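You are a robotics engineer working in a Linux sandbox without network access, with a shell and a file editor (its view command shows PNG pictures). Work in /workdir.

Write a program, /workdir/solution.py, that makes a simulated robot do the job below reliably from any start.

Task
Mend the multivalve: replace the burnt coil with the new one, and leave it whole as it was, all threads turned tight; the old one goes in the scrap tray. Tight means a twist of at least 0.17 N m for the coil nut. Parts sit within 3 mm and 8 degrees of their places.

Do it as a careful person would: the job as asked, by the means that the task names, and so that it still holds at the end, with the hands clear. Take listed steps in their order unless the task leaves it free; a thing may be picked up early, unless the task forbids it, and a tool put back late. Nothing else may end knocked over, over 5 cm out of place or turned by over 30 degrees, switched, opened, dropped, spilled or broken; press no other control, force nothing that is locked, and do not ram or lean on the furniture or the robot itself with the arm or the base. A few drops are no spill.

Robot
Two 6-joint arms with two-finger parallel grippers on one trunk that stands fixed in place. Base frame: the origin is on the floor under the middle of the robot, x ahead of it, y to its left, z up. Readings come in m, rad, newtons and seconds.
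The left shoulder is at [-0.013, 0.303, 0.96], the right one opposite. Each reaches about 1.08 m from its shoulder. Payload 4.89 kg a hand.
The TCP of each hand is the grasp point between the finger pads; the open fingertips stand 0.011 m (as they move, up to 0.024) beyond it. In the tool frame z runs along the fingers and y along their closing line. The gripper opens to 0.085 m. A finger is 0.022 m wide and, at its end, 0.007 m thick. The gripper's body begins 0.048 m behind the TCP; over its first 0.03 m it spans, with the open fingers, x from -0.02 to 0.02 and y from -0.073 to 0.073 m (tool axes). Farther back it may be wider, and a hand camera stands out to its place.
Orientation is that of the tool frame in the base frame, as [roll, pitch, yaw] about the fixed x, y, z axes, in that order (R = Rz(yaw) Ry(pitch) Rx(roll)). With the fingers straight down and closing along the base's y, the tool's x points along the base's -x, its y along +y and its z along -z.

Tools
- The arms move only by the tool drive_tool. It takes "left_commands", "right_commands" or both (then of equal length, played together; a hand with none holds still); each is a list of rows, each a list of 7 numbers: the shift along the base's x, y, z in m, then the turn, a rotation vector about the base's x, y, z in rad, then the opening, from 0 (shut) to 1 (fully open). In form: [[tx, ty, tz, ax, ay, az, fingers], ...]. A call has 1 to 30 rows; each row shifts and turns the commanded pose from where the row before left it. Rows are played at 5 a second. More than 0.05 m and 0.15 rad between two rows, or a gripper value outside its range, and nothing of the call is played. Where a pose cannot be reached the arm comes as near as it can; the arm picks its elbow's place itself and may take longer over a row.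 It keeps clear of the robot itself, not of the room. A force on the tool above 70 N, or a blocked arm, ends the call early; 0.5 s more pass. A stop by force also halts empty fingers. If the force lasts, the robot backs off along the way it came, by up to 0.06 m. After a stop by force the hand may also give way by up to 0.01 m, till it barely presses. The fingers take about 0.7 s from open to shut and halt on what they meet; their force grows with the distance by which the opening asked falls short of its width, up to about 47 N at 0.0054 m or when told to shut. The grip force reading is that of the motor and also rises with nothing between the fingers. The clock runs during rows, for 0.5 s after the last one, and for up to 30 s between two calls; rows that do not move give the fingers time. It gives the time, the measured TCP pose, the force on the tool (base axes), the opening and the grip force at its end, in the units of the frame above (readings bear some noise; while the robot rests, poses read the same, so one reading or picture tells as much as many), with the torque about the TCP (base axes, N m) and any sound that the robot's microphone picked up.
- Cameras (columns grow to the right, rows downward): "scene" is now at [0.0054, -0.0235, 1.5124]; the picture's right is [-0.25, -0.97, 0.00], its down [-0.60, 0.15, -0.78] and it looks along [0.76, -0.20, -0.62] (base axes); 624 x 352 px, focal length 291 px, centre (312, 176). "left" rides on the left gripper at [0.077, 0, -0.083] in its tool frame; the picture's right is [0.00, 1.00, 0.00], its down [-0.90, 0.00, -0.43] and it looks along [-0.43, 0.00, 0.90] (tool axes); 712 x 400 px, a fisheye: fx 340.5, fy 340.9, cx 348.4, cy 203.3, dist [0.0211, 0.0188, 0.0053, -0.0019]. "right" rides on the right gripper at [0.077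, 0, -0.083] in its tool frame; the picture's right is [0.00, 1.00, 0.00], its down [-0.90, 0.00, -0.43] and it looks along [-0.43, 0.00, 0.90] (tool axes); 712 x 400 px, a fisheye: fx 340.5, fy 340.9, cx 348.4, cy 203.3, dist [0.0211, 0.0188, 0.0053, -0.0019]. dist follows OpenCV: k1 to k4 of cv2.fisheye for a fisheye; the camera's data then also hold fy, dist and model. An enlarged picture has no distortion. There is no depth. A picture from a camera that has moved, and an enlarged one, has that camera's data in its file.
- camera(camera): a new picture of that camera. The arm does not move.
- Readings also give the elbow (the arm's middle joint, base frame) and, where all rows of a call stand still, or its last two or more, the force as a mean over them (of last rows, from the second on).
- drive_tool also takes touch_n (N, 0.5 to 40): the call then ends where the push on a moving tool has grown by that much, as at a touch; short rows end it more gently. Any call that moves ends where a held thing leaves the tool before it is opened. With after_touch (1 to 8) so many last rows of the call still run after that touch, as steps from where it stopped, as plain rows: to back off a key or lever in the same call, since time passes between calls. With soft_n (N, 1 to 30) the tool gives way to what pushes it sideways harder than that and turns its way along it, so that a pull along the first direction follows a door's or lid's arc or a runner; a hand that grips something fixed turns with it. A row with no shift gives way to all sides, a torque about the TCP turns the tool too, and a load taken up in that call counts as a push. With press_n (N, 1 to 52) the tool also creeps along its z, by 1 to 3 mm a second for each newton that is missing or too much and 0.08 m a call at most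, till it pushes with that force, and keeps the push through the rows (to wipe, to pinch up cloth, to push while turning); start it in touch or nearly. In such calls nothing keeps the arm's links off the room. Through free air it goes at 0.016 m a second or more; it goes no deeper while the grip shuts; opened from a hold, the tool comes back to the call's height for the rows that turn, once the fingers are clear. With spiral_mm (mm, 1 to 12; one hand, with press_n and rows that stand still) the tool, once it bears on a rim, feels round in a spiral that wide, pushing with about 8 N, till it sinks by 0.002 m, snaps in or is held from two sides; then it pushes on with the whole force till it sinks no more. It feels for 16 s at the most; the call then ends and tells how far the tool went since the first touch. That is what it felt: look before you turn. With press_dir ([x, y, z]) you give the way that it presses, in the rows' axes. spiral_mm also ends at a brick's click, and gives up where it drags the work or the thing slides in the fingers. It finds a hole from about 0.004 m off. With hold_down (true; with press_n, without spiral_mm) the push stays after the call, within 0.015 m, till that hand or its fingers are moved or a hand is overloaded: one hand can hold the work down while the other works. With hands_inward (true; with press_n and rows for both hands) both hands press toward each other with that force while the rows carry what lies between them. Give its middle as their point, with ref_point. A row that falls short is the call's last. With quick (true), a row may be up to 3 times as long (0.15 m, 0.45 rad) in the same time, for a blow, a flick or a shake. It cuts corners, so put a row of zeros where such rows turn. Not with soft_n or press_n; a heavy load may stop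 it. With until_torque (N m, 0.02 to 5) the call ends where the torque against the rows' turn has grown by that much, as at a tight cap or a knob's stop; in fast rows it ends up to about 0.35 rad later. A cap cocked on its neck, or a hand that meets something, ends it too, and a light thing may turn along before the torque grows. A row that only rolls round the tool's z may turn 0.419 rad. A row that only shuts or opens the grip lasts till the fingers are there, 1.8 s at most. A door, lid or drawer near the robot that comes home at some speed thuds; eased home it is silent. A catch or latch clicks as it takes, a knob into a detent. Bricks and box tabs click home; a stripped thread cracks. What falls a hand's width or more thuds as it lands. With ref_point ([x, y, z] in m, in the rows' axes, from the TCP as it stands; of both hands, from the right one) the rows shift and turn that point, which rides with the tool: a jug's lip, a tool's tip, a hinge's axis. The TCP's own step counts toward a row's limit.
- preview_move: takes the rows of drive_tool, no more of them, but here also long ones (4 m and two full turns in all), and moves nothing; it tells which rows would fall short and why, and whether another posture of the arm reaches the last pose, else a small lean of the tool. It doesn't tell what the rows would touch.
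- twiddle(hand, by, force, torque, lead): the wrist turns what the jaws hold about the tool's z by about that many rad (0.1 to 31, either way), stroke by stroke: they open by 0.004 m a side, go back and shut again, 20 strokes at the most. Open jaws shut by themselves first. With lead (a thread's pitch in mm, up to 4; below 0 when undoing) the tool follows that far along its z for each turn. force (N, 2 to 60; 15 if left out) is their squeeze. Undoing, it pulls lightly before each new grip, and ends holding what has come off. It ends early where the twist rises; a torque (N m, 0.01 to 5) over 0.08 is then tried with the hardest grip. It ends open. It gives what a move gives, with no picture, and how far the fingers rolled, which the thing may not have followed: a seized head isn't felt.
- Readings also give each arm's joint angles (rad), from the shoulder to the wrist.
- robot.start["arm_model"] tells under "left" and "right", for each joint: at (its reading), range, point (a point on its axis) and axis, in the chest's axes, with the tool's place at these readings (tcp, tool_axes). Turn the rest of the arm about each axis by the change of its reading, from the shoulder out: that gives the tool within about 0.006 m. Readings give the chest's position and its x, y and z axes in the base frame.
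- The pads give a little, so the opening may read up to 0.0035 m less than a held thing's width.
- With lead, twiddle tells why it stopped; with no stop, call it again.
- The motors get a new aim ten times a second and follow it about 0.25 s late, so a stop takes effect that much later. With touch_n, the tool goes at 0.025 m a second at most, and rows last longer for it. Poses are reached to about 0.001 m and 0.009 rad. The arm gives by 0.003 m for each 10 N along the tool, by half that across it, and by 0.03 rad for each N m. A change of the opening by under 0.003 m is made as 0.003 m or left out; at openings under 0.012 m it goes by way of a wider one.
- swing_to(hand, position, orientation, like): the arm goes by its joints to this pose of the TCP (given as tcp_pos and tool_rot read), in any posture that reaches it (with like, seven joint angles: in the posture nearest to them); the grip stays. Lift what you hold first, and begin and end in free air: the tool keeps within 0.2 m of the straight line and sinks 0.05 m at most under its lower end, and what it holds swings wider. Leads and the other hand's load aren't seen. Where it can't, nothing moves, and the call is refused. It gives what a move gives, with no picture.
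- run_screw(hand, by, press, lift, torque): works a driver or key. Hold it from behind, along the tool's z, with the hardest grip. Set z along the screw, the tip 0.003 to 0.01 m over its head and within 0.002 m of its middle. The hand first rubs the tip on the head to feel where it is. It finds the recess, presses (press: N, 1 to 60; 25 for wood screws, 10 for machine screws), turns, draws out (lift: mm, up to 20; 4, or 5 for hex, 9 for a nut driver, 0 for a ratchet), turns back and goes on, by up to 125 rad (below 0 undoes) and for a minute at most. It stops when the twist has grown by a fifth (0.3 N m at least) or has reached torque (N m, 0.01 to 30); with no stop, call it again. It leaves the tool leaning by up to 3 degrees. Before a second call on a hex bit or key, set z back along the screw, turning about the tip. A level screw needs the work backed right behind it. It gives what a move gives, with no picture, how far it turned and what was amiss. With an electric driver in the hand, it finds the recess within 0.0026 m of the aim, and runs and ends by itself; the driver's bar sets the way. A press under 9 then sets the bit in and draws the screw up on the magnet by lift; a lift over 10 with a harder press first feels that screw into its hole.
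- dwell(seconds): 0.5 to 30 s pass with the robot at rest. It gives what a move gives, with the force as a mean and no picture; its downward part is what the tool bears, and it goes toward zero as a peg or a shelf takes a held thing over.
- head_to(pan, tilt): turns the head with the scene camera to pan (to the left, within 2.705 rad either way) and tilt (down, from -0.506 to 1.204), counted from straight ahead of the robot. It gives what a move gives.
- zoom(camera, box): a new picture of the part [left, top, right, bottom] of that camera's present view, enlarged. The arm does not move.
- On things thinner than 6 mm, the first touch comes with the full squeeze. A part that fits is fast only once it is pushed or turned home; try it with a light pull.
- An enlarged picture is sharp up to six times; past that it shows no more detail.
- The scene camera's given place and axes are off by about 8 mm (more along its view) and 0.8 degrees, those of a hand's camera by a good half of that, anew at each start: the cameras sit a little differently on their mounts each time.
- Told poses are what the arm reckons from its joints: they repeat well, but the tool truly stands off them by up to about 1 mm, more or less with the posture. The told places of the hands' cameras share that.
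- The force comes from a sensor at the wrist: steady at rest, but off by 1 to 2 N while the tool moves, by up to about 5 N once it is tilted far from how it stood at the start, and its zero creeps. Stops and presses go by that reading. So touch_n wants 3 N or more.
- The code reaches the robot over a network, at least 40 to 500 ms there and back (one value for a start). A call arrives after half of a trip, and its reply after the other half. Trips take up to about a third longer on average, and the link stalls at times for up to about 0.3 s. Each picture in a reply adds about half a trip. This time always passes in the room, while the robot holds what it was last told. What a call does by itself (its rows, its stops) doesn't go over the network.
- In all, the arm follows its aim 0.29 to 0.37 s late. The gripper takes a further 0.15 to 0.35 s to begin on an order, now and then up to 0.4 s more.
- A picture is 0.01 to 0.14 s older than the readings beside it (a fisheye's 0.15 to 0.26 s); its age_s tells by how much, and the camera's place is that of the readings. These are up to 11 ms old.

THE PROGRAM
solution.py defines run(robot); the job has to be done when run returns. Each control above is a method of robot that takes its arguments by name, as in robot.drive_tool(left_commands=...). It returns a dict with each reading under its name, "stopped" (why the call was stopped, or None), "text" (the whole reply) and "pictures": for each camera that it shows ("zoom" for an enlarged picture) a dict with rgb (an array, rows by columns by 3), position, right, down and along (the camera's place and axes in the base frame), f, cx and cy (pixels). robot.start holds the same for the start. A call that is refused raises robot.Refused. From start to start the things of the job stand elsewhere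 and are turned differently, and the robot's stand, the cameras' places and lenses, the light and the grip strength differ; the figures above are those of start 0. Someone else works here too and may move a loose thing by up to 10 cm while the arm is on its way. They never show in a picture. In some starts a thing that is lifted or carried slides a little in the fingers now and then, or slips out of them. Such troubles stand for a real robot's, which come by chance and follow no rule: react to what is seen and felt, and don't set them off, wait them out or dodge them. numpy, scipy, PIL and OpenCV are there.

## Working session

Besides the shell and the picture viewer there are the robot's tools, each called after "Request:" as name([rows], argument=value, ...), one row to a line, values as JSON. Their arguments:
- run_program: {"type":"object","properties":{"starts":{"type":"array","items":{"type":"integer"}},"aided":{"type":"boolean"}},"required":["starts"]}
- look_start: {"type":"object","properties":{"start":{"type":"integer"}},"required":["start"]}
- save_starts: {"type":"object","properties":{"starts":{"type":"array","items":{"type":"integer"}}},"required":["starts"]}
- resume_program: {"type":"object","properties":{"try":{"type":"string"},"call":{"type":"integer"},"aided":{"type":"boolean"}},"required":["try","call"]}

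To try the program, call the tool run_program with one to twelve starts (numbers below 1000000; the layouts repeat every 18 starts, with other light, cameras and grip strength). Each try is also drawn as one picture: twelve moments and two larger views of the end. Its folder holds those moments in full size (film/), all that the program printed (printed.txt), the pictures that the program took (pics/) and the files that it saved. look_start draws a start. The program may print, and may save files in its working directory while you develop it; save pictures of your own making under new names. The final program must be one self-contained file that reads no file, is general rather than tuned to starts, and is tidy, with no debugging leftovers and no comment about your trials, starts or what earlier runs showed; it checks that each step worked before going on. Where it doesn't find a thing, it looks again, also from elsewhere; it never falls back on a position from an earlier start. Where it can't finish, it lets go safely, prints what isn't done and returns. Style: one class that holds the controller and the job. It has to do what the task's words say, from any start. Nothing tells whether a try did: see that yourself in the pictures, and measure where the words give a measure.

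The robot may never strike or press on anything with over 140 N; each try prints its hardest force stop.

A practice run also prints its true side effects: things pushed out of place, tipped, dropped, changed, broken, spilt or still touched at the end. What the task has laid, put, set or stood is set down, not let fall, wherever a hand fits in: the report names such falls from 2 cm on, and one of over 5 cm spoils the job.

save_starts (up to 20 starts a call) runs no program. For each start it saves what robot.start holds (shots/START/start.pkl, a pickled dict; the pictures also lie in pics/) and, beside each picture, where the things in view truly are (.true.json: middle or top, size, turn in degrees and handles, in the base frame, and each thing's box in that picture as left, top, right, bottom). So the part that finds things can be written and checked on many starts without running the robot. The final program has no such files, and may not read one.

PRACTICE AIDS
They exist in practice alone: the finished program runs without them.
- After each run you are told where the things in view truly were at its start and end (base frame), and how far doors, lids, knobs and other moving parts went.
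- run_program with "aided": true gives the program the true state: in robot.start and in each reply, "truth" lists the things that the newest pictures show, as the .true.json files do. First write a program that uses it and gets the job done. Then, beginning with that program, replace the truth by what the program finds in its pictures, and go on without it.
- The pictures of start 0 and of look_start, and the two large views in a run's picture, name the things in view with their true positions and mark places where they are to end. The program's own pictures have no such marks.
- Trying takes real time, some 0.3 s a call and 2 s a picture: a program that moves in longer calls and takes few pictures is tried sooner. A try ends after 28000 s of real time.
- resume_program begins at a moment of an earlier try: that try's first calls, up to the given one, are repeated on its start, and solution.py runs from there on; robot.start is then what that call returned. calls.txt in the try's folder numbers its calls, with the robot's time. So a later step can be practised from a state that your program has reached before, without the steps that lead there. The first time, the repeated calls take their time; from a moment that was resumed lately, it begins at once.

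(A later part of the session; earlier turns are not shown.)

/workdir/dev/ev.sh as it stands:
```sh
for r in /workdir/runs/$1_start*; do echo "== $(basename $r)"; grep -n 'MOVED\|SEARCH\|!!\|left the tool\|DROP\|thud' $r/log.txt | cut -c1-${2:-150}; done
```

Request:
run_program(starts=[0,8,9,11,12,13,15,16], aided=true)

```text
start 0: the program ran to its end; ended at 1535 s after 733 calls; force stops 0; side effects: none; picture: runs/021_start0/film.png
truly, at the start (base frame, m): coil middle [0.827, -0.485, 0.777], turned -51.0 degrees; housing lid middle [0.81, -0.322, 0.864], turned -87.0 degrees; burnt coil middle [0.809, -0.305, 0.845], turned -87.0 degrees; scrap top [0.89, -0.127, 0.766], turned -84.0 degrees
truly, at the end (base frame, m): coil middle [0.809, -0.305, 0.845], turned 67.0 degrees; sealing collar middle [0.81, -0.305, 0.865], turned -34.0 degrees; coil nut middle [0.81, -0.305, 0.875], turned 95.0 degrees; housing lid middle [0.811, -0.322, 0.864], turned -87.0 degrees; burnt coil middle [0.889, -0.134, 0.781], turned -51.0 degrees; scrap top [0.89, -0.127, 0.766], turned -84.0 degrees; scrap tray middle [0.89, -0.127, 0.775], turned -84.0 degrees; duster middle [0.721, -0.152, 0.774], its own corners [[0.76, -0.098, 0.765], [0.75, -0.095, 0.771], [0.737, -0.082, 0.772], [0.758, -0.096, 0.783]], 29% lying open; multivalve middle [0.811, -0.322, 0.819], turned -87.0 degrees; next turn key middle [0.729, 0.056, 0.789], slid to -0.0 (shut 0.0, open 0.003); bulb kit box middle [0.917, 0.095, 0.797], turned -82.0 degrees; turn call box middle [0.728, 0.074, 0.774], turned -87.0 degrees; back turn key middle [0.726, 0.102, 0.789], slid to -0.0 (shut 0.0, open 0.003); till cash key middle [1.054, 0.087, 0.815], slid to -0.0 (shut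 0.0, open 0.003); leaflet middle [1.172, -0.306, 0.895], turned -88.0 degrees; till total key middle [1.102, 0.089, 0.815], slid to -0.0 (shut 0.0, open 0.003)
truly, parts that move: next turn key slides from 0 (shut) to 3 (open) mm: -0 at the start, -0 to -0 on the way, -0 at the end; back turn key slides from 0 (shut) to 3 (open) mm: -0 at the start, -0 to -0 on the way, -0 at the end; till cash key slides from 0 (shut) to 3 (open) mm: -0 at the start, -0 to -0 on the way, -0 at the end; till total key slides from 0 (shut) to 3 (open) mm: -0 at the start, -0 to -0 on the way, -0 at the end; till void key slides from 0 (shut) to 3 (open) mm: -0 at the start, -0 to -0 on the way, -0 at the end
Trying again to take the collar off: the collar slipped out of the fingers
Trying again to take the collar off: stopped in row 2 (right hand): the arm was blocked (forearm on something outside); the commanded pose is now the measured one
Trying again to fit the new coil: the new coil slipped out of the fingers
Trying again to fit the new coil: the new coil slipped out of the fingers
Trying again to fit the new coil: the new coil slipped out of the fingers
Trying again to fit the collar: the collar slipped out of the fingers
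The multivalve is mended.

start 8: the program ran to its end; ended at 951 s after 467 calls; force stops 0; side effects: none; picture: runs/021_start8/film.png
truly, at the start (base frame, m): coil middle [0.829, 0.233, 0.773], turned -69.0 degrees; sealing collar middle [0.698, 0.403, 0.86], turned -48.0 degrees; coil nut middle [0.698, 0.403, 0.871], turned -48.0 degrees; housing lid middle [0.709, 0.391, 0.86], turned -48.0 degrees; burnt coil middle [0.698, 0.403, 0.841], turned -48.0 degrees; scrap top [0.649, 0.592, 0.762], turned -45.0 degrees; next turn key middle [0.409, 0.633, 0.785], slid to -0.0 (shut 0.0, open 0.003); back turn key middle [0.378, 0.668, 0.785], slid to -0.0 (shut 0.0, open 0.003); turn call box middle [0.397, 0.647, 0.77], turned -48.0 degrees; bulb kit box middle [0.531, 0.782, 0.793], turned -43.0 degrees; oil filter box middle [0.436, 0.871, 0.808], turned -54.0 degrees; coin middle [0.273, 0.772, 0.763], turned -138.0 degrees; coin middle [0.287, 0.798, 0.763], turned -138.0 degrees; duster middle [0.533, 0.467, 0.769], its own corners [[0.53, 0.533, 0.761], [0.52, 0.529, 0.766], [0.502, 0.531, 0.767], [0.527, 0.533, 0.779]], 29% lying open; scrap tray middle [0.649, 0.592, 0.77], turned -45.0 degrees; till cash key middle [0.642, 0.861, 0.811], slid to -0.0 (shut 0.0, open 0.003)
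truly, at the end (base frame, m): coil middle [0.698, 0.403, 0.841], turned -56.0 degrees; sealing collar middle [0.698, 0.404, 0.86], turned 78.0 degrees; coil nut middle [0.698, 0.403, 0.871], turned 108.0 degrees; housing lid middle [0.709, 0.391, 0.86], turned -48.0 degrees; burnt coil middle [0.646, 0.593, 0.777], turned 118.0 degrees; scrap top [0.646, 0.594, 0.762], turned -48.0 degrees; scrap tray middle [0.646, 0.594, 0.77], turned -48.0 degrees; duster middle [0.533, 0.467, 0.769], its own corners [[0.53, 0.533, 0.761], [0.52, 0.529, 0.766], [0.502, 0.531, 0.767], [0.527, 0.533, 0.779]], 29% lying open; bulb kit box middle [0.531, 0.782, 0.793], turned -43.0 degrees; multivalve middle [0.709, 0.391, 0.815], turned -48.0 degrees; till cash key middle [0.642, 0.861, 0.811], slid to -0.0 (shut 0.0, open 0.003); next turn key middle [0.409, 0.633, 0.785], slid to -0.0 (shut 0.0, open 0.003); till total key middle [0.678, 0.893, 0.811], slid to -0.0 (shut 0.0, open 0.003); turn call box middle [0.397, 0.647, 0.77], turned -48.0 degrees; back turn key middle [0.378, 0.668, 0.785], slid to -0.0 (shut 0.0, open 0.003); till void key middle [0.713, 0.926, 0.811], slid to -0.0 (shut 0.0, open 0.003)
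truly, parts that move: next turn key slides from 0 (shut) to 3 (open) mm: -0 at the start, -0 to -0 on the way, -0 at the end; back turn key slides from 0 (shut) to 3 (open) mm: -0 at the start, -0 to -0 on the way, -0 at the end; till cash key slides from 0 (shut) to 3 (open) mm: -0 at the start, -0 to -0 on the way, -0 at the end; till total key slides from 0 (shut) to 3 (open) mm: -0 at the start, -0 to -0 on the way, -0 at the end; till void key slides from 0 (shut) to 3 (open) mm: -0 at the start, -0 to -0 on the way, -0 at the end; till no sale key slides from 0 (shut) to 3 (open) mm: -0 at the start, -0 to -0 on the way, -0 at the end
Trying again to take the collar off: the collar slipped out of the fingers
Trying again to put the burnt coil in the scrap tray: the burnt coil slipped out of the fingers
Trying again to fit the collar: the collar slipped out of the fingers
Trying again to fit the collar: the collar slipped out of the fingers
The multivalve is mended.

start 9: the program ran to its end; ended at 470 s after 267 calls; force stops 0; side effects: mv coil on the floor; picture: runs/021_start9/film.png
truly, at the start (base frame, m): coil middle [0.959, 0.087, 0.767], turned 68.0 degrees; coil nut middle [0.884, 0.235, 0.865], turned -46.0 degrees; housing lid middle [0.896, 0.223, 0.854], turned -46.0 degrees; burnt coil middle [0.884, 0.235, 0.835], turned -46.0 degrees; scrap top [0.829, 0.422, 0.756], turned -43.0 degrees; next turn key middle [0.588, 0.457, 0.779], slid to -0.0 (shut 0.0, open 0.003); back turn key middle [0.556, 0.49, 0.779], slid to -0.0 (shut 0.0, open 0.003); turn call box middle [0.575, 0.47, 0.764], turned -46.0 degrees; bulb kit box middle [0.705, 0.609, 0.797], turned 48.0 degrees; oil filter box middle [0.608, 0.695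, 0.802], turned -52.0 degrees; coin middle [0.448, 0.591, 0.757], turned -136.0 degrees; coin middle [0.461, 0.617, 0.757], turned -136.0 degrees; coin middle [0.419, 0.597, 0.757], turned -136.0 degrees; coin dish middle [0.437, 0.614, 0.761], turned -136.0 degrees; duster middle [0.717, 0.294, 0.764], its own corners [[0.712, 0.36, 0.755], [0.702, 0.355, 0.761], [0.684, 0.357, 0.762], [0.709, 0.36, 0.773]], 29% lying open; scrap tray middle [0.829, 0.422, 0.765], turned -43.0 degrees
truly, at the end (base frame, m): sealing collar middle [0.821, 0.103, 0.757], turned -55.0 degrees; coil nut middle [0.776, 0.148, 0.758], turned 1.0 degrees; housing lid middle [0.956, 0.374, 0.792], turned -36.0 degrees; burnt coil middle [0.829, 0.421, 0.771], turned -32.0 degrees; scrap top [0.829, 0.422, 0.756], turned -43.0 degrees; multivalve middle [0.896, 0.223, 0.809], turned -46.0 degrees; duster middle [0.717, 0.294, 0.764], its own corners [[0.712, 0.36, 0.755], [0.702, 0.355, 0.761], [0.684, 0.357, 0.762], [0.709, 0.36, 0.773]], 29% lying open
truly, parts that move: next turn key slides from 0 (shut) to 3 (open) mm: -0 at the start, -0 to -0 on the way, -0 at the end; back turn key slides from 0 (shut) to 3 (open) mm: -0 at the start, -0 to -0 on the way, -0 at the end; till cash key slides from 0 (shut) to 3 (open) mm: -0 at the start, -0 to -0 on the way, -0 at the end; till total key slides from 0 (shut) to 3 (open) mm: -0 at the start, -0 to -0 on the way, -0 at the end; till void key slides from 0 (shut) to 3 (open) mm: -0 at the start, -0 to -0 on the way, -0 at the end
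Stopped: the new coil is nowhere to be seen. Not done: fit the new coil; fit the collar; start the nut on its thread; tighten the nut; press the lid on; see that the burnt coil is still in the tray

start 11: the program ran to its end; ended at 1020 s after 487 calls; force stops 0; side effects: mv scrap was pushed out of place; picture: runs/021_start11/film.png
truly, at the start (base frame, m): coil middle [0.886, 0.262, 0.766], turned -129.0 degrees; sealing collar middle [0.702, 0.38, 0.854], turned -48.0 degrees; coil nut middle [0.702, 0.38, 0.864], turned -48.0 degrees; housing lid middle [0.713, 0.367, 0.854], turned -48.0 degrees; burnt coil middle [0.702, 0.38, 0.834], turned -48.0 degrees; scrap top [0.654, 0.569, 0.755], turned -45.0 degrees; next turn key middle [0.415, 0.613, 0.778], slid to -0.0 (shut 0.0, open 0.003); back turn key middle [0.384, 0.647, 0.778], slid to -0.0 (shut 0.0, open 0.003); turn call box middle [0.403, 0.626, 0.763], turned -48.0 degrees; duster middle [0.538, 0.445, 0.763], its own corners [[0.535, 0.511, 0.754], [0.525, 0.507, 0.76], [0.507, 0.51, 0.761], [0.532, 0.512, 0.772]], 29% lying open
truly, at the end (base frame, m): coil middle [0.702, 0.38, 0.834], turned -122.0 degrees; sealing collar middle [0.703, 0.38, 0.854], turned -52.0 degrees; coil nut middle [0.702, 0.38, 0.864], turned 120.0 degrees; housing lid middle [0.713, 0.367, 0.854], turned -49.0 degrees; burnt coil middle [0.614, 0.665, 0.771], turned 171.0 degrees; scrap top [0.611, 0.669, 0.755], turned -91.0 degrees; bulb kit box middle [0.538, 0.76, 0.786], turned -43.0 degrees; till cash key middle [0.65, 0.838, 0.804], slid to -0.0 (shut 0.0, open 0.003); scrap tray middle [0.611, 0.669, 0.764], turned -91.0 degrees; till total key middle [0.686, 0.87,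 0.804], slid to -0.0 (shut 0.0, open 0.003); next turn key middle [0.415, 0.613, 0.778], slid to -0.0 (shut 0.0, open 0.003); till void key middle [0.722, 0.902, 0.804], slid to -0.0 (shut 0.0, open 0.003); oil filter box middle [0.444, 0.85, 0.801], turned -54.0 degrees; back turn key middle [0.384, 0.647, 0.778], slid to -0.0 (shut 0.0, open 0.003); turn call box middle [0.403, 0.626, 0.763], turned -48.0 degrees; duster middle [0.536, 0.444, 0.763], its own corners [[0.535, 0.511, 0.754], [0.525, 0.506, 0.76], [0.507, 0.51, 0.761], [0.532, 0.511, 0.772]], 29% lying open
truly, parts that move: next turn key slides from 0 (shut) to 3 (open) mm: -0 at the start, -0 to -0 on the way, -0 at the end; back turn key slides from 0 (shut) to 3 (open) mm: -0 at the start, -0 to -0 on the way, -0 at the end; till cash key slides from 0 (shut) to 3 (open) mm: -0 at the start, -0 to -0 on the way, -0 at the end; till total key slides from 0 (shut) to 3 (open) mm: -0 at the start, -0 to -0 on the way, -0 at the end; till void key slides from 0 (shut) to 3 (open) mm: -0 at the start, -0 to -0 on the way, -0 at the end; till no sale key slides from 0 (shut) to 3 (open) mm: -0 at the start, -0 to -0 on the way, -0 at the end
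Trying again to put the burnt coil in the scrap tray: the burnt coil slipped out of the fingers
Trying again to put the burnt coil in the scrap tray: the burnt coil slipped out of the fingers
Trying again to fit the new coil: the new coil slipped out of the fingers
Trying again to fit the collar: the collar slipped out of the fingers
The multivalve is mended.

start 12: the program ran to its end; ended at 718 s after 360 calls; force stops 0; side effects: none; picture: runs/021_start12/film.png
truly, at the start (base frame, m): coil middle [0.796, 0.08, 0.768], turned 165.0 degrees; sealing collar middle [0.858, 0.231, 0.856], turned -49.0 degrees; coil nut middle [0.858, 0.231, 0.867], turned -119.0 degrees; housing lid middle [0.87, 0.219, 0.856], turned -49.0 degrees; burnt coil middle [0.858, 0.231, 0.836], turned -49.0 degrees; scrap top [0.813, 0.421, 0.757], turned -46.0 degrees; next turn key middle [0.574, 0.468, 0.78], slid to -0.0 (shut 0.0, open 0.003); back turn key middle [0.544, 0.503, 0.78], slid to -0.0 (shut 0.0, open 0.003); turn call box middle [0.562, 0.481, 0.765], turned -49.0 degrees; coin middle [0.441, 0.61, 0.759], turned -139.0 degrees; duster middle [0.695, 0.299, 0.765], its own corners [[0.693, 0.365, 0.756], [0.683, 0.361, 0.762], [0.665, 0.364, 0.763], [0.69, 0.365, 0.774]], 29% lying open; coin middle [0.412, 0.616, 0.759], turned -139.0 degrees; coin middle [0.456, 0.635, 0.759], turned -139.0 degrees; coin dish middle [0.431, 0.633, 0.763], turned -139.0 degrees; bulb kit box middle [0.699, 0.613, 0.788], turned -44.0 degrees; oil filter box middle [0.606, 0.705, 0.803], turned -55.0 degrees
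truly, at the end (base frame, m): coil middle [0.859, 0.231, 0.836], turned 176.0 degrees; sealing collar middle [0.858, 0.232, 0.856], turned -65.0 degrees; coil nut middle [0.858, 0.231, 0.866], turned 116.0 degrees; housing lid middle [0.87, 0.219, 0.856], turned -49.0 degrees; burnt coil middle [0.812, 0.421, 0.772], turned -34.0 degrees; scrap top [0.813, 0.421, 0.757], turned -46.0 degrees; scrap tray middle [0.813, 0.421, 0.766], turned -46.0 degrees; duster middle [0.695, 0.299, 0.765], its own corners [[0.693, 0.365, 0.756], [0.683, 0.361, 0.762], [0.665, 0.364, 0.763], [0.69, 0.365, 0.774]], 29% lying open; multivalve middle [0.87, 0.219, 0.81], turned -49.0 degrees; bulb kit box middle [0.699, 0.613, 0.788], turned -44.0 degrees; till cash key middle [0.812, 0.69, 0.806], slid to -0.0 (shut 0.0, open 0.003); next turn key middle [0.574, 0.468, 0.78], slid to -0.0 (shut 0.0, open 0.003); till total key middle [0.849, 0.722, 0.806], slid to -0.0 (shut 0.0, open 0.003); turn call box middle [0.562, 0.481, 0.765], turned -49.0 degrees; back turn key middle [0.544, 0.503, 0.78], slid to -0.0 (shut 0.0, open 0.003); till void key middle [0.885, 0.753, 0.806], slid to -0.0 (shut 0.0, open 0.003)
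truly, parts that move: next turn key slides from 0 (shut) to 3 (open) mm: -0 at the start, -0 to -0 on the way, -0 at the end; back turn key slides from 0 (shut) to 3 (open) mm: -0 at the start, -0 to -0 on the way, -0 at the end; till cash key slides from 0 (shut) to 3 (open) mm: -0 at the start, -0 to -0 on the way, -0 at the end; till total key slides from 0 (shut) to 3 (open) mm: -0 at the start, -0 to -0 on the way, -0 at the end; till void key slides from 0 (shut) to 3 (open) mm: -0 at the start, -0 to -0 on the way, -0 at the end; till no sale key slides from 0 (shut) to 3 (open) mm: -0 at the start, -0 to -0 on the way, -0 at the end
Trying again to fit the collar: the collar slipped out of the fingers
The multivalve is mended.

start 13: the program ran to its end; ended at 478 s after 174 calls; force stops 0; side effects: none; picture: runs/021_start13/film.png
truly, at the start (base frame, m): coil middle [0.927, -0.363, 0.767], turned -161.0 degrees; sealing collar middle [0.8, -0.299, 0.855], turned -87.0 degrees; coil nut middle [0.8, -0.299, 0.867], turned 54.0 degrees; housing lid middle [0.801, -0.316, 0.854], turned -87.0 degrees; burnt coil middle [0.8, -0.299, 0.835], turned -87.0 degrees; scrap top [0.88, -0.121, 0.756], turned -84.0 degrees; next turn key middle [0.719, 0.062, 0.779], slid to -0.0 (shut 0.0, open 0.003); back turn key middle [0.716, 0.108, 0.779], slid to -0.0 (shut 0.0, open 0.003)
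truly, at the end (base frame, m): coil middle [0.927, -0.363, 0.767], turned -161.0 degrees; sealing collar middle [0.8, -0.299, 0.855], turned -87.0 degrees; coil nut middle [0.827, -0.502, 0.764], turned 128.0 degrees; housing lid middle [0.739, -0.512, 0.792], turned -103.0 degrees; burnt coil middle [0.8, -0.299, 0.835], turned -87.0 degrees; scrap top [0.88, -0.121, 0.756], turned -84.0 degrees; quotation sheet middle [0.905, -0.731, 0.984], its own corners [[0.984, -0.567, 0.984], [0.777, -0.601, 0.984], [0.825, -0.894, 0.984], [1.032, -0.86, 0.984]], 100% lying open; pen middle [0.898, -0.809, 0.989], turned -142.0 degrees; multivalve middle [0.801, -0.316, 0.809], turned -87.0 degrees; delivery note middle [1.126, -0.653, 0.985], its own corners [[1.191, -0.571, 0.984], [1.044, -0.587, 0.985], [1.06, -0.734, 0.984], [1.207, -0.718, 0.984]], 100% lying open; desk printer middle [1.014, -0.795, 0.868], turned -87.0 degrees
truly, parts that move: next turn key slides from 0 (shut) to 3 (open) mm: -0 at the start, -0 to -0 on the way, -0 at the end; back turn key slides from 0 (shut) to 3 (open) mm: -0 at the start, -0 to -0 on the way, -0 at the end; till cash key slides from 0 (shut) to 3 (open) mm: -0 at the start, -0 to -0 on the way, -0 at the end; till total key slides from 0 (shut) to 3 (open) mm: -0 at the start, -0 to -0 on the way, -0 at the end
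Stopped: the nut is nowhere to be seen. Not done: take the nut off; take the collar off; put the burnt coil in the scrap tray; fit the new coil; fit the collar; start the nut on its thread; tighten the nut; press the lid on; see that the burnt coil is still in the tray

start 15: the program ran to its end; ended at 1208 s after 580 calls; force stops 0; side effects: none; picture: runs/021_start15/film.png
truly, at the start (base frame, m): coil middle [0.969, 0.049, 0.779], turned 120.0 degrees; housing lid middle [0.827, 0.223, 0.866], turned -50.0 degrees; burnt coil middle [0.816, 0.236, 0.847], turned -50.0 degrees; scrap top [0.775, 0.426, 0.768], turned -47.0 degrees; next turn key middle [0.537, 0.479, 0.791], slid to -0.0 (shut 0.0, open 0.003); back turn key middle [0.507, 0.514, 0.791], slid to -0.0 (shut 0.0, open 0.003); turn call box middle [0.525, 0.492, 0.776], turned -50.0 degrees; bulb kit box middle [0.665, 0.621, 0.799], turned -45.0 degrees; oil filter box middle [0.575, 0.715, 0.814], turned -56.0 degrees
truly, at the end (base frame, m): coil middle [0.816, 0.235, 0.847], turned 162.0 degrees; sealing collar middle [0.815, 0.235, 0.867], turned -46.0 degrees; coil nut middle [0.816, 0.236, 0.877], turned 48.0 degrees; housing lid middle [0.827, 0.223, 0.866], turned -51.0 degrees; burnt coil middle [0.779, 0.429, 0.783], turned -30.0 degrees; scrap top [0.775, 0.426, 0.768], turned -47.0 degrees; scrap tray middle [0.775, 0.426, 0.777], turned -47.0 degrees; duster middle [0.649, 0.312, 0.776], its own corners [[0.659, 0.378, 0.767], [0.648, 0.375, 0.773], [0.631, 0.381, 0.774], [0.656, 0.379, 0.785]], 29% lying open; multivalve middle [0.827, 0.223, 0.821], turned -50.0 degrees; bulb kit box middle [0.665, 0.621, 0.799], turned -45.0 degrees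; till cash key middle [0.78, 0.696, 0.817], slid to -0.0 (shut 0.0, open 0.003); next turn key middle [0.537, 0.479, 0.791], slid to -0.0 (shut 0.0, open 0.003); leaflet middle [1.113, 0.434, 0.897], turned -49.0 degrees; till total key middle [0.817, 0.726, 0.817], slid to -0.0 (shut 0.0, open 0.003); turn call box middle [0.525, 0.492, 0.776], turned -50.0 degrees; back turn key middle [0.507, 0.514, 0.791], slid to -0.0 (shut 0.0, open 0.003)
truly, parts that move: next turn key slides from 0 (shut) to 3 (open) mm: -0 at the start, -0 to -0 on the way, -0 at the end; back turn key slides from 0 (shut) to 3 (open) mm: -0 at the start, -0 to -0 on the way, -0 at the end; till cash key slides from 0 (shut) to 3 (open) mm: -0 at the start, -0 to -0 on the way, -0 at the end; till total key slides from 0 (shut) to 3 (open) mm: -0 at the start, -0 to -0 on the way, -0 at the end; till void key slides from 0 (shut) to 3 (open) mm: -0 at the start, -0 to -0 on the way, -0 at the end; till no sale key slides from 0 (shut) to 3 (open) mm: -0 at the start, -0 to -0 on the way, -0 at the end
Trying again to take the nut off: the nut slipped out of the fingers
Trying again to take the nut off: the nut slipped out of the fingers
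Trying again to put the burnt coil in the scrap tray: the burnt coil slipped out of the fingers
Trying again to fit the new coil: the new coil slipped out of the fingers
The multivalve is mended.

start 16: the program ran to its end; ended at 1390 s after 638 calls; force stops 0; side effects: none; picture: runs/021_start16/film.png
truly, at the start (base frame, m): coil middle [0.921, 0.105, 0.782], turned 49.0 degrees; sealing collar middle [0.83, 0.306, 0.87], turned -40.0 degrees; coil nut middle [0.83, 0.306, 0.882], turned 46.0 degrees; housing lid middle [0.843, 0.295, 0.87], turned -40.0 degrees; burnt coil middle [0.83, 0.306, 0.85], turned -40.0 degrees; scrap top [0.755, 0.486, 0.771], turned -37.0 degrees; next turn key middle [0.512, 0.494, 0.794], slid to -0.0 (shut 0.0, open 0.003); back turn key middle [0.477, 0.524, 0.794], slid to -0.0 (shut 0.0, open 0.003); turn call box middle [0.498, 0.506, 0.779], turned -40.0 degrees; duster middle [0.658, 0.347, 0.779], its own corners [[0.646, 0.412, 0.77], [0.637, 0.406, 0.776], [0.618, 0.406, 0.777], [0.643, 0.412, 0.788]], 29% lying open; bulb kit box middle [0.612, 0.658, 0.802], turned -35.0 degrees
truly, at the end (base frame, m): coil middle [0.83, 0.306, 0.85], turned -36.0 degrees; sealing collar middle [0.831, 0.307, 0.87], turned -34.0 degrees; coil nut middle [0.83, 0.307, 0.88], turned -21.0 degrees; housing lid middle [0.844, 0.296, 0.87], turned -40.0 degrees; burnt coil middle [0.758, 0.489, 0.786], turned -24.0 degrees; scrap top [0.755, 0.486, 0.771], turned -37.0 degrees; scrap tray middle [0.755, 0.486, 0.78], turned -37.0 degrees; duster middle [0.658, 0.347, 0.779], its own corners [[0.646, 0.412, 0.77], [0.637, 0.406, 0.776], [0.618, 0.406, 0.777], [0.643, 0.412, 0.788]], 29% lying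 open; multivalve middle [0.844, 0.296, 0.824], turned -40.0 degrees; bulb kit box middle [0.612, 0.658, 0.802], turned -35.0 degrees; till cash key middle [0.712, 0.752, 0.82], slid to -0.0 (shut 0.0, open 0.003); next turn key middle [0.512, 0.494, 0.794], slid to -0.0 (shut 0.0, open 0.003); till total key middle [0.743, 0.789, 0.82], slid to -0.0 (shut 0.0, open 0.003); turn call box middle [0.498, 0.506, 0.779], turned -40.0 degrees; leaflet middle [1.101, 0.549, 0.9], turned -43.0 degrees; back turn key middle [0.477, 0.524, 0.794], slid to -0.0 (shut 0.0, open 0.003)
truly, parts that move: next turn key slides from 0 (shut) to 3 (open) mm: -0 at the start, -0 to -0 on the way, -0 at the end; back turn key slides from 0 (shut) to 3 (open) mm: -0 at the start, -0 to -0 on the way, -0 at the end; till cash key slides from 0 (shut) to 3 (open) mm: -0 at the start, -0 to -0 on the way, -0 at the end; till total key slides from 0 (shut) to 3 (open) mm: -0 at the start, -0 to -0 on the way, -0 at the end; till void key slides from 0 (shut) to 3 (open) mm: -0 at the start, -0 to -0 on the way, -0 at the end; till no sale key slides from 0 (shut) to 3 (open) mm: -0 at the start, -0 to -0 on the way, -0 at the end
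Trying again to take the collar off: the collar slipped out of the fingers
Trying again to fit the new coil: the new coil slipped out of the fingers
Trying again to start the nut on its thread: the nut slipped out of the fingers
Trying again to start the nut on its thread: the hand met something above the nut
Trying again to start the nut on its thread: the hand met something above the nut
Trying again to start the nut on its thread: the nut slipped out of the fingers
Trying again to start the nut on its thread: the nut slipped out of the fingers
The multivalve is mended.
```

```bash
cd /workdir && sh dev/ev.sh 021 | grep -v 'MOVED coin\|slipped out'
```

```text
== 021_start0
175:  DROP collar at [135.4 -45.3 155.7] ['heard: thud']
177:SEARCH collar t=275
225:  !! park Retry('stopped in row 2 (right hand): the arm was blocked (forearm on something outside); the commanded pose is now the measured one')
234:  MOVED delivery note [1.135, -0.659, 0.995] -> [1.14, -0.662, 0.995] tilt None
248:  MOVED quotation sheet [0.916, -0.738, 0.995] -> [0.92, -0.74, 0.995] tilt None
331:  MOVED pen [0.907, -0.815, 0.999] -> [0.912, -0.818, 0.999] tilt 22
332:  MOVED desk printer [1.023, -0.801, 0.878] -> [1.03, -0.804, 0.878] tilt 0
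342:  DROP new coil at [0.1 12.3 170.8] []
344:SEARCH new coil t=537
393:  DROP new coil at [-65.5 -261.7 249.9] ['heard: thud']
395:SEARCH new coil t=625
399:  MOVED sealing collar [0.691, -0.412, 0.767] -> [0.65, -0.434, 0.767] tilt 0
497:  DROP new coil at [-1.8 12.5 170.7] []
499:SEARCH new coil t=808
605:SEARCH collar t=983
626:  DROP collar at [-91.0 -56.7 160.6] ['heard: thud']
628:SEARCH collar t=1041
== 021_start11
203:  DROP burnt coil at [-11.5 12.5 164.5] []
205:SEARCH burnt coil t=314
231:  DROP burnt coil at [-35.1 131.1 199.5] ['heard: thud, thud']
233:SEARCH burnt coil t=380
236:  MOVED scrap tray [0.654, 0.569, 0.764] -> [0.611, 0.669, 0.764] tilt 0
305:  DROP new coil at [92.7 -53.4 170.7] ['heard: thud']
307:SEARCH new coil t=536
399:  DROP collar at [209.3 46.1 149.9] []
401:SEARCH collar t=686
== 021_start12
263:  DROP collar at [-19.9 24.7 163.0] ['heard: thud']
265:SEARCH collar t=404
== 021_start13
123:  DROP nut at [30.2 -86.0 169.5] ['heard: thud, thud']
125:SEARCH nut t=201
190:  !! search RuntimeError('the nut is nowhere to be seen')
192:  !! park RuntimeError('the nut is nowhere to be seen')
== 021_start15
31:SEARCH new coil t=45
152:      STOP stopped in row 16 (left hand): the held thing left the tool; the commanded pose is now the measured one 
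154:SEARCH nut t=228
158:  MOVED duster [0.654, 0.307, 0.776] -> [0.649, 0.312, 0.776] tilt None
194:  DROP nut at [-44.8 -178.9 79.3] []
196:SEARCH nut t=361
367:  DROP burnt coil at [-10.4 12.8 165.2] []
369:SEARCH burnt coil t=697
467:  DROP new coil at [-10.7 12.4 170.4] []
469:SEARCH new coil t=868
== 021_start16
154:  DROP collar at [-74.0 -120.1 155.1] ['heard: thud']
156:SEARCH collar t=236
255:  DROP new coil at [-8.5 -4.0 170.5] ['heard: thud']
257:SEARCH new coil t=396
341:  DROP nut at [-64.0 -30.8 162.2] ['heard: thud']
343:SEARCH nut t=541
370:  !! grasp Retry('the hand met something above the nut')
371:  !! fit Retry('the hand met something above the nut')
384:  !! grasp Retry('the hand met something above the nut')
385:  !! fit Retry('the hand met something above the nut')
405:  DROP nut at [-43.4 -76.6 112.0] []
407:SEARCH nut t=648
541:  DROP nut at [66.8 -148.3 63.9] []
543:SEARCH nut t=993
== 021_start8
178:  DROP collar at [71.7 18.8 155.2] []
180:SEARCH collar t=281
238:  DROP burnt coil at [-32.5 107.7 199.7] ['heard: thud']
240:SEARCH burnt coil t=376
243:  MOVED scrap tray [0.649, 0.592, 0.77] -> [0.646, 0.595, 0.77] tilt 0
341:  DROP collar at [15.7 108.4 163.1] ['heard: thud']
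343:SEARCH collar t=560
374:  DROP collar at [68.3 -9.0 122.8] []
376:SEARCH collar t=624
== 021_start9
235:  MOVED coil [0.959, 0.087, 0.767] -> [0.871, 0.065, 0.767] tilt 0
237:SEARCH new coil t=338
264:  DROP new coil at [-12.6 6.3 171.3] []
266:SEARCH new coil t=389
311:  !! search RuntimeError('the new coil is nowhere to be seen')
313:  !! fit RuntimeError('the new coil is nowhere to be seen')
```

```bash
cd /workdir && ls && ls runs 2>/dev/null | tail -30; wc -l src/*.py; cat dev/build.sh; cat dev/x_drop.py
```

```text
__pycache__
dev
old
pics
runs
shots
solution.py
src
start0
018_start21
018_start22
018_start23
018_start24
018_start25
018_start26
018_start27
018_start28
018_start29
019_start22
019_start30
019_start31
019_start32
019_start33
019_start34
019_start35
019_start36
019_start37
019_start38
019_start39
019_start40
020_start36
021_start0
021_start11
021_start12
021_start13
021_start15
021_start16
021_start8
021_start9
  345 src/a_vision.py
  760 src/b_job.py
   91 src/c_debug.py
 1196 total
cd /workdir
if [ "$1" = final ]; then cat src/a_vision.py src/b_job.py > solution.py; else cat src/a_vision.py src/b_job.py src/c_debug.py $1 > solution.py; fi
python3 -m py_compile solution.py && wc -l solution.py

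class _Spy3(_Spy2):
    P, MAX = .2, 5
    ONLY = ('nut', 'collar', 'new coil', 'burnt coil')
    def drive_tool(s, **k):
        m = _S.get('m'); key = m.hand + '_commands'; rows = np.array(k[key])
        rng = _S.setdefault('rng', np.random.default_rng(int(s._r.start['pictures']['scene']['rgb'][::9, ::9].sum())))
        shift = rows[:, :3].sum(0)
        if m.held and (not s.ONLY or m.held.name in s.ONLY) and np.linalg.norm(shift) > .03 and 'press_n' not in k and _S.get('drops', 0) < s.MAX and rng.random() < s.P * (2 if apart(shift, 0) > .03 else .4):
            _S['drops'] = _S.get('drops', 0) + 1
            n = rng.integers(0, max(len(rows) - 3, 1)); rows = rows[:n + 4]; rows[n:, 6] = (m.width + .008) / .085
            r = s._r.drive_tool(**dict(k, **{key: rows.tolist()})); heard = [l for l in r['text'].split('\n') if l.startswith('heard')]
            s._r.dwell(seconds=.5)
            r = s._r.drive_tool(**{key: [[0] * 7] * 2})
            _log('  DROP', m.held.name, 'at', _f(np.array(r[m.hand + '_tcp_pos']) - m.valve), heard)
            return dict(r, stopped='left the tool')
        return _Spy2.drive_tool(s, **k)
def run(robot):
    Mender(_Spy3(robot)).run()
```

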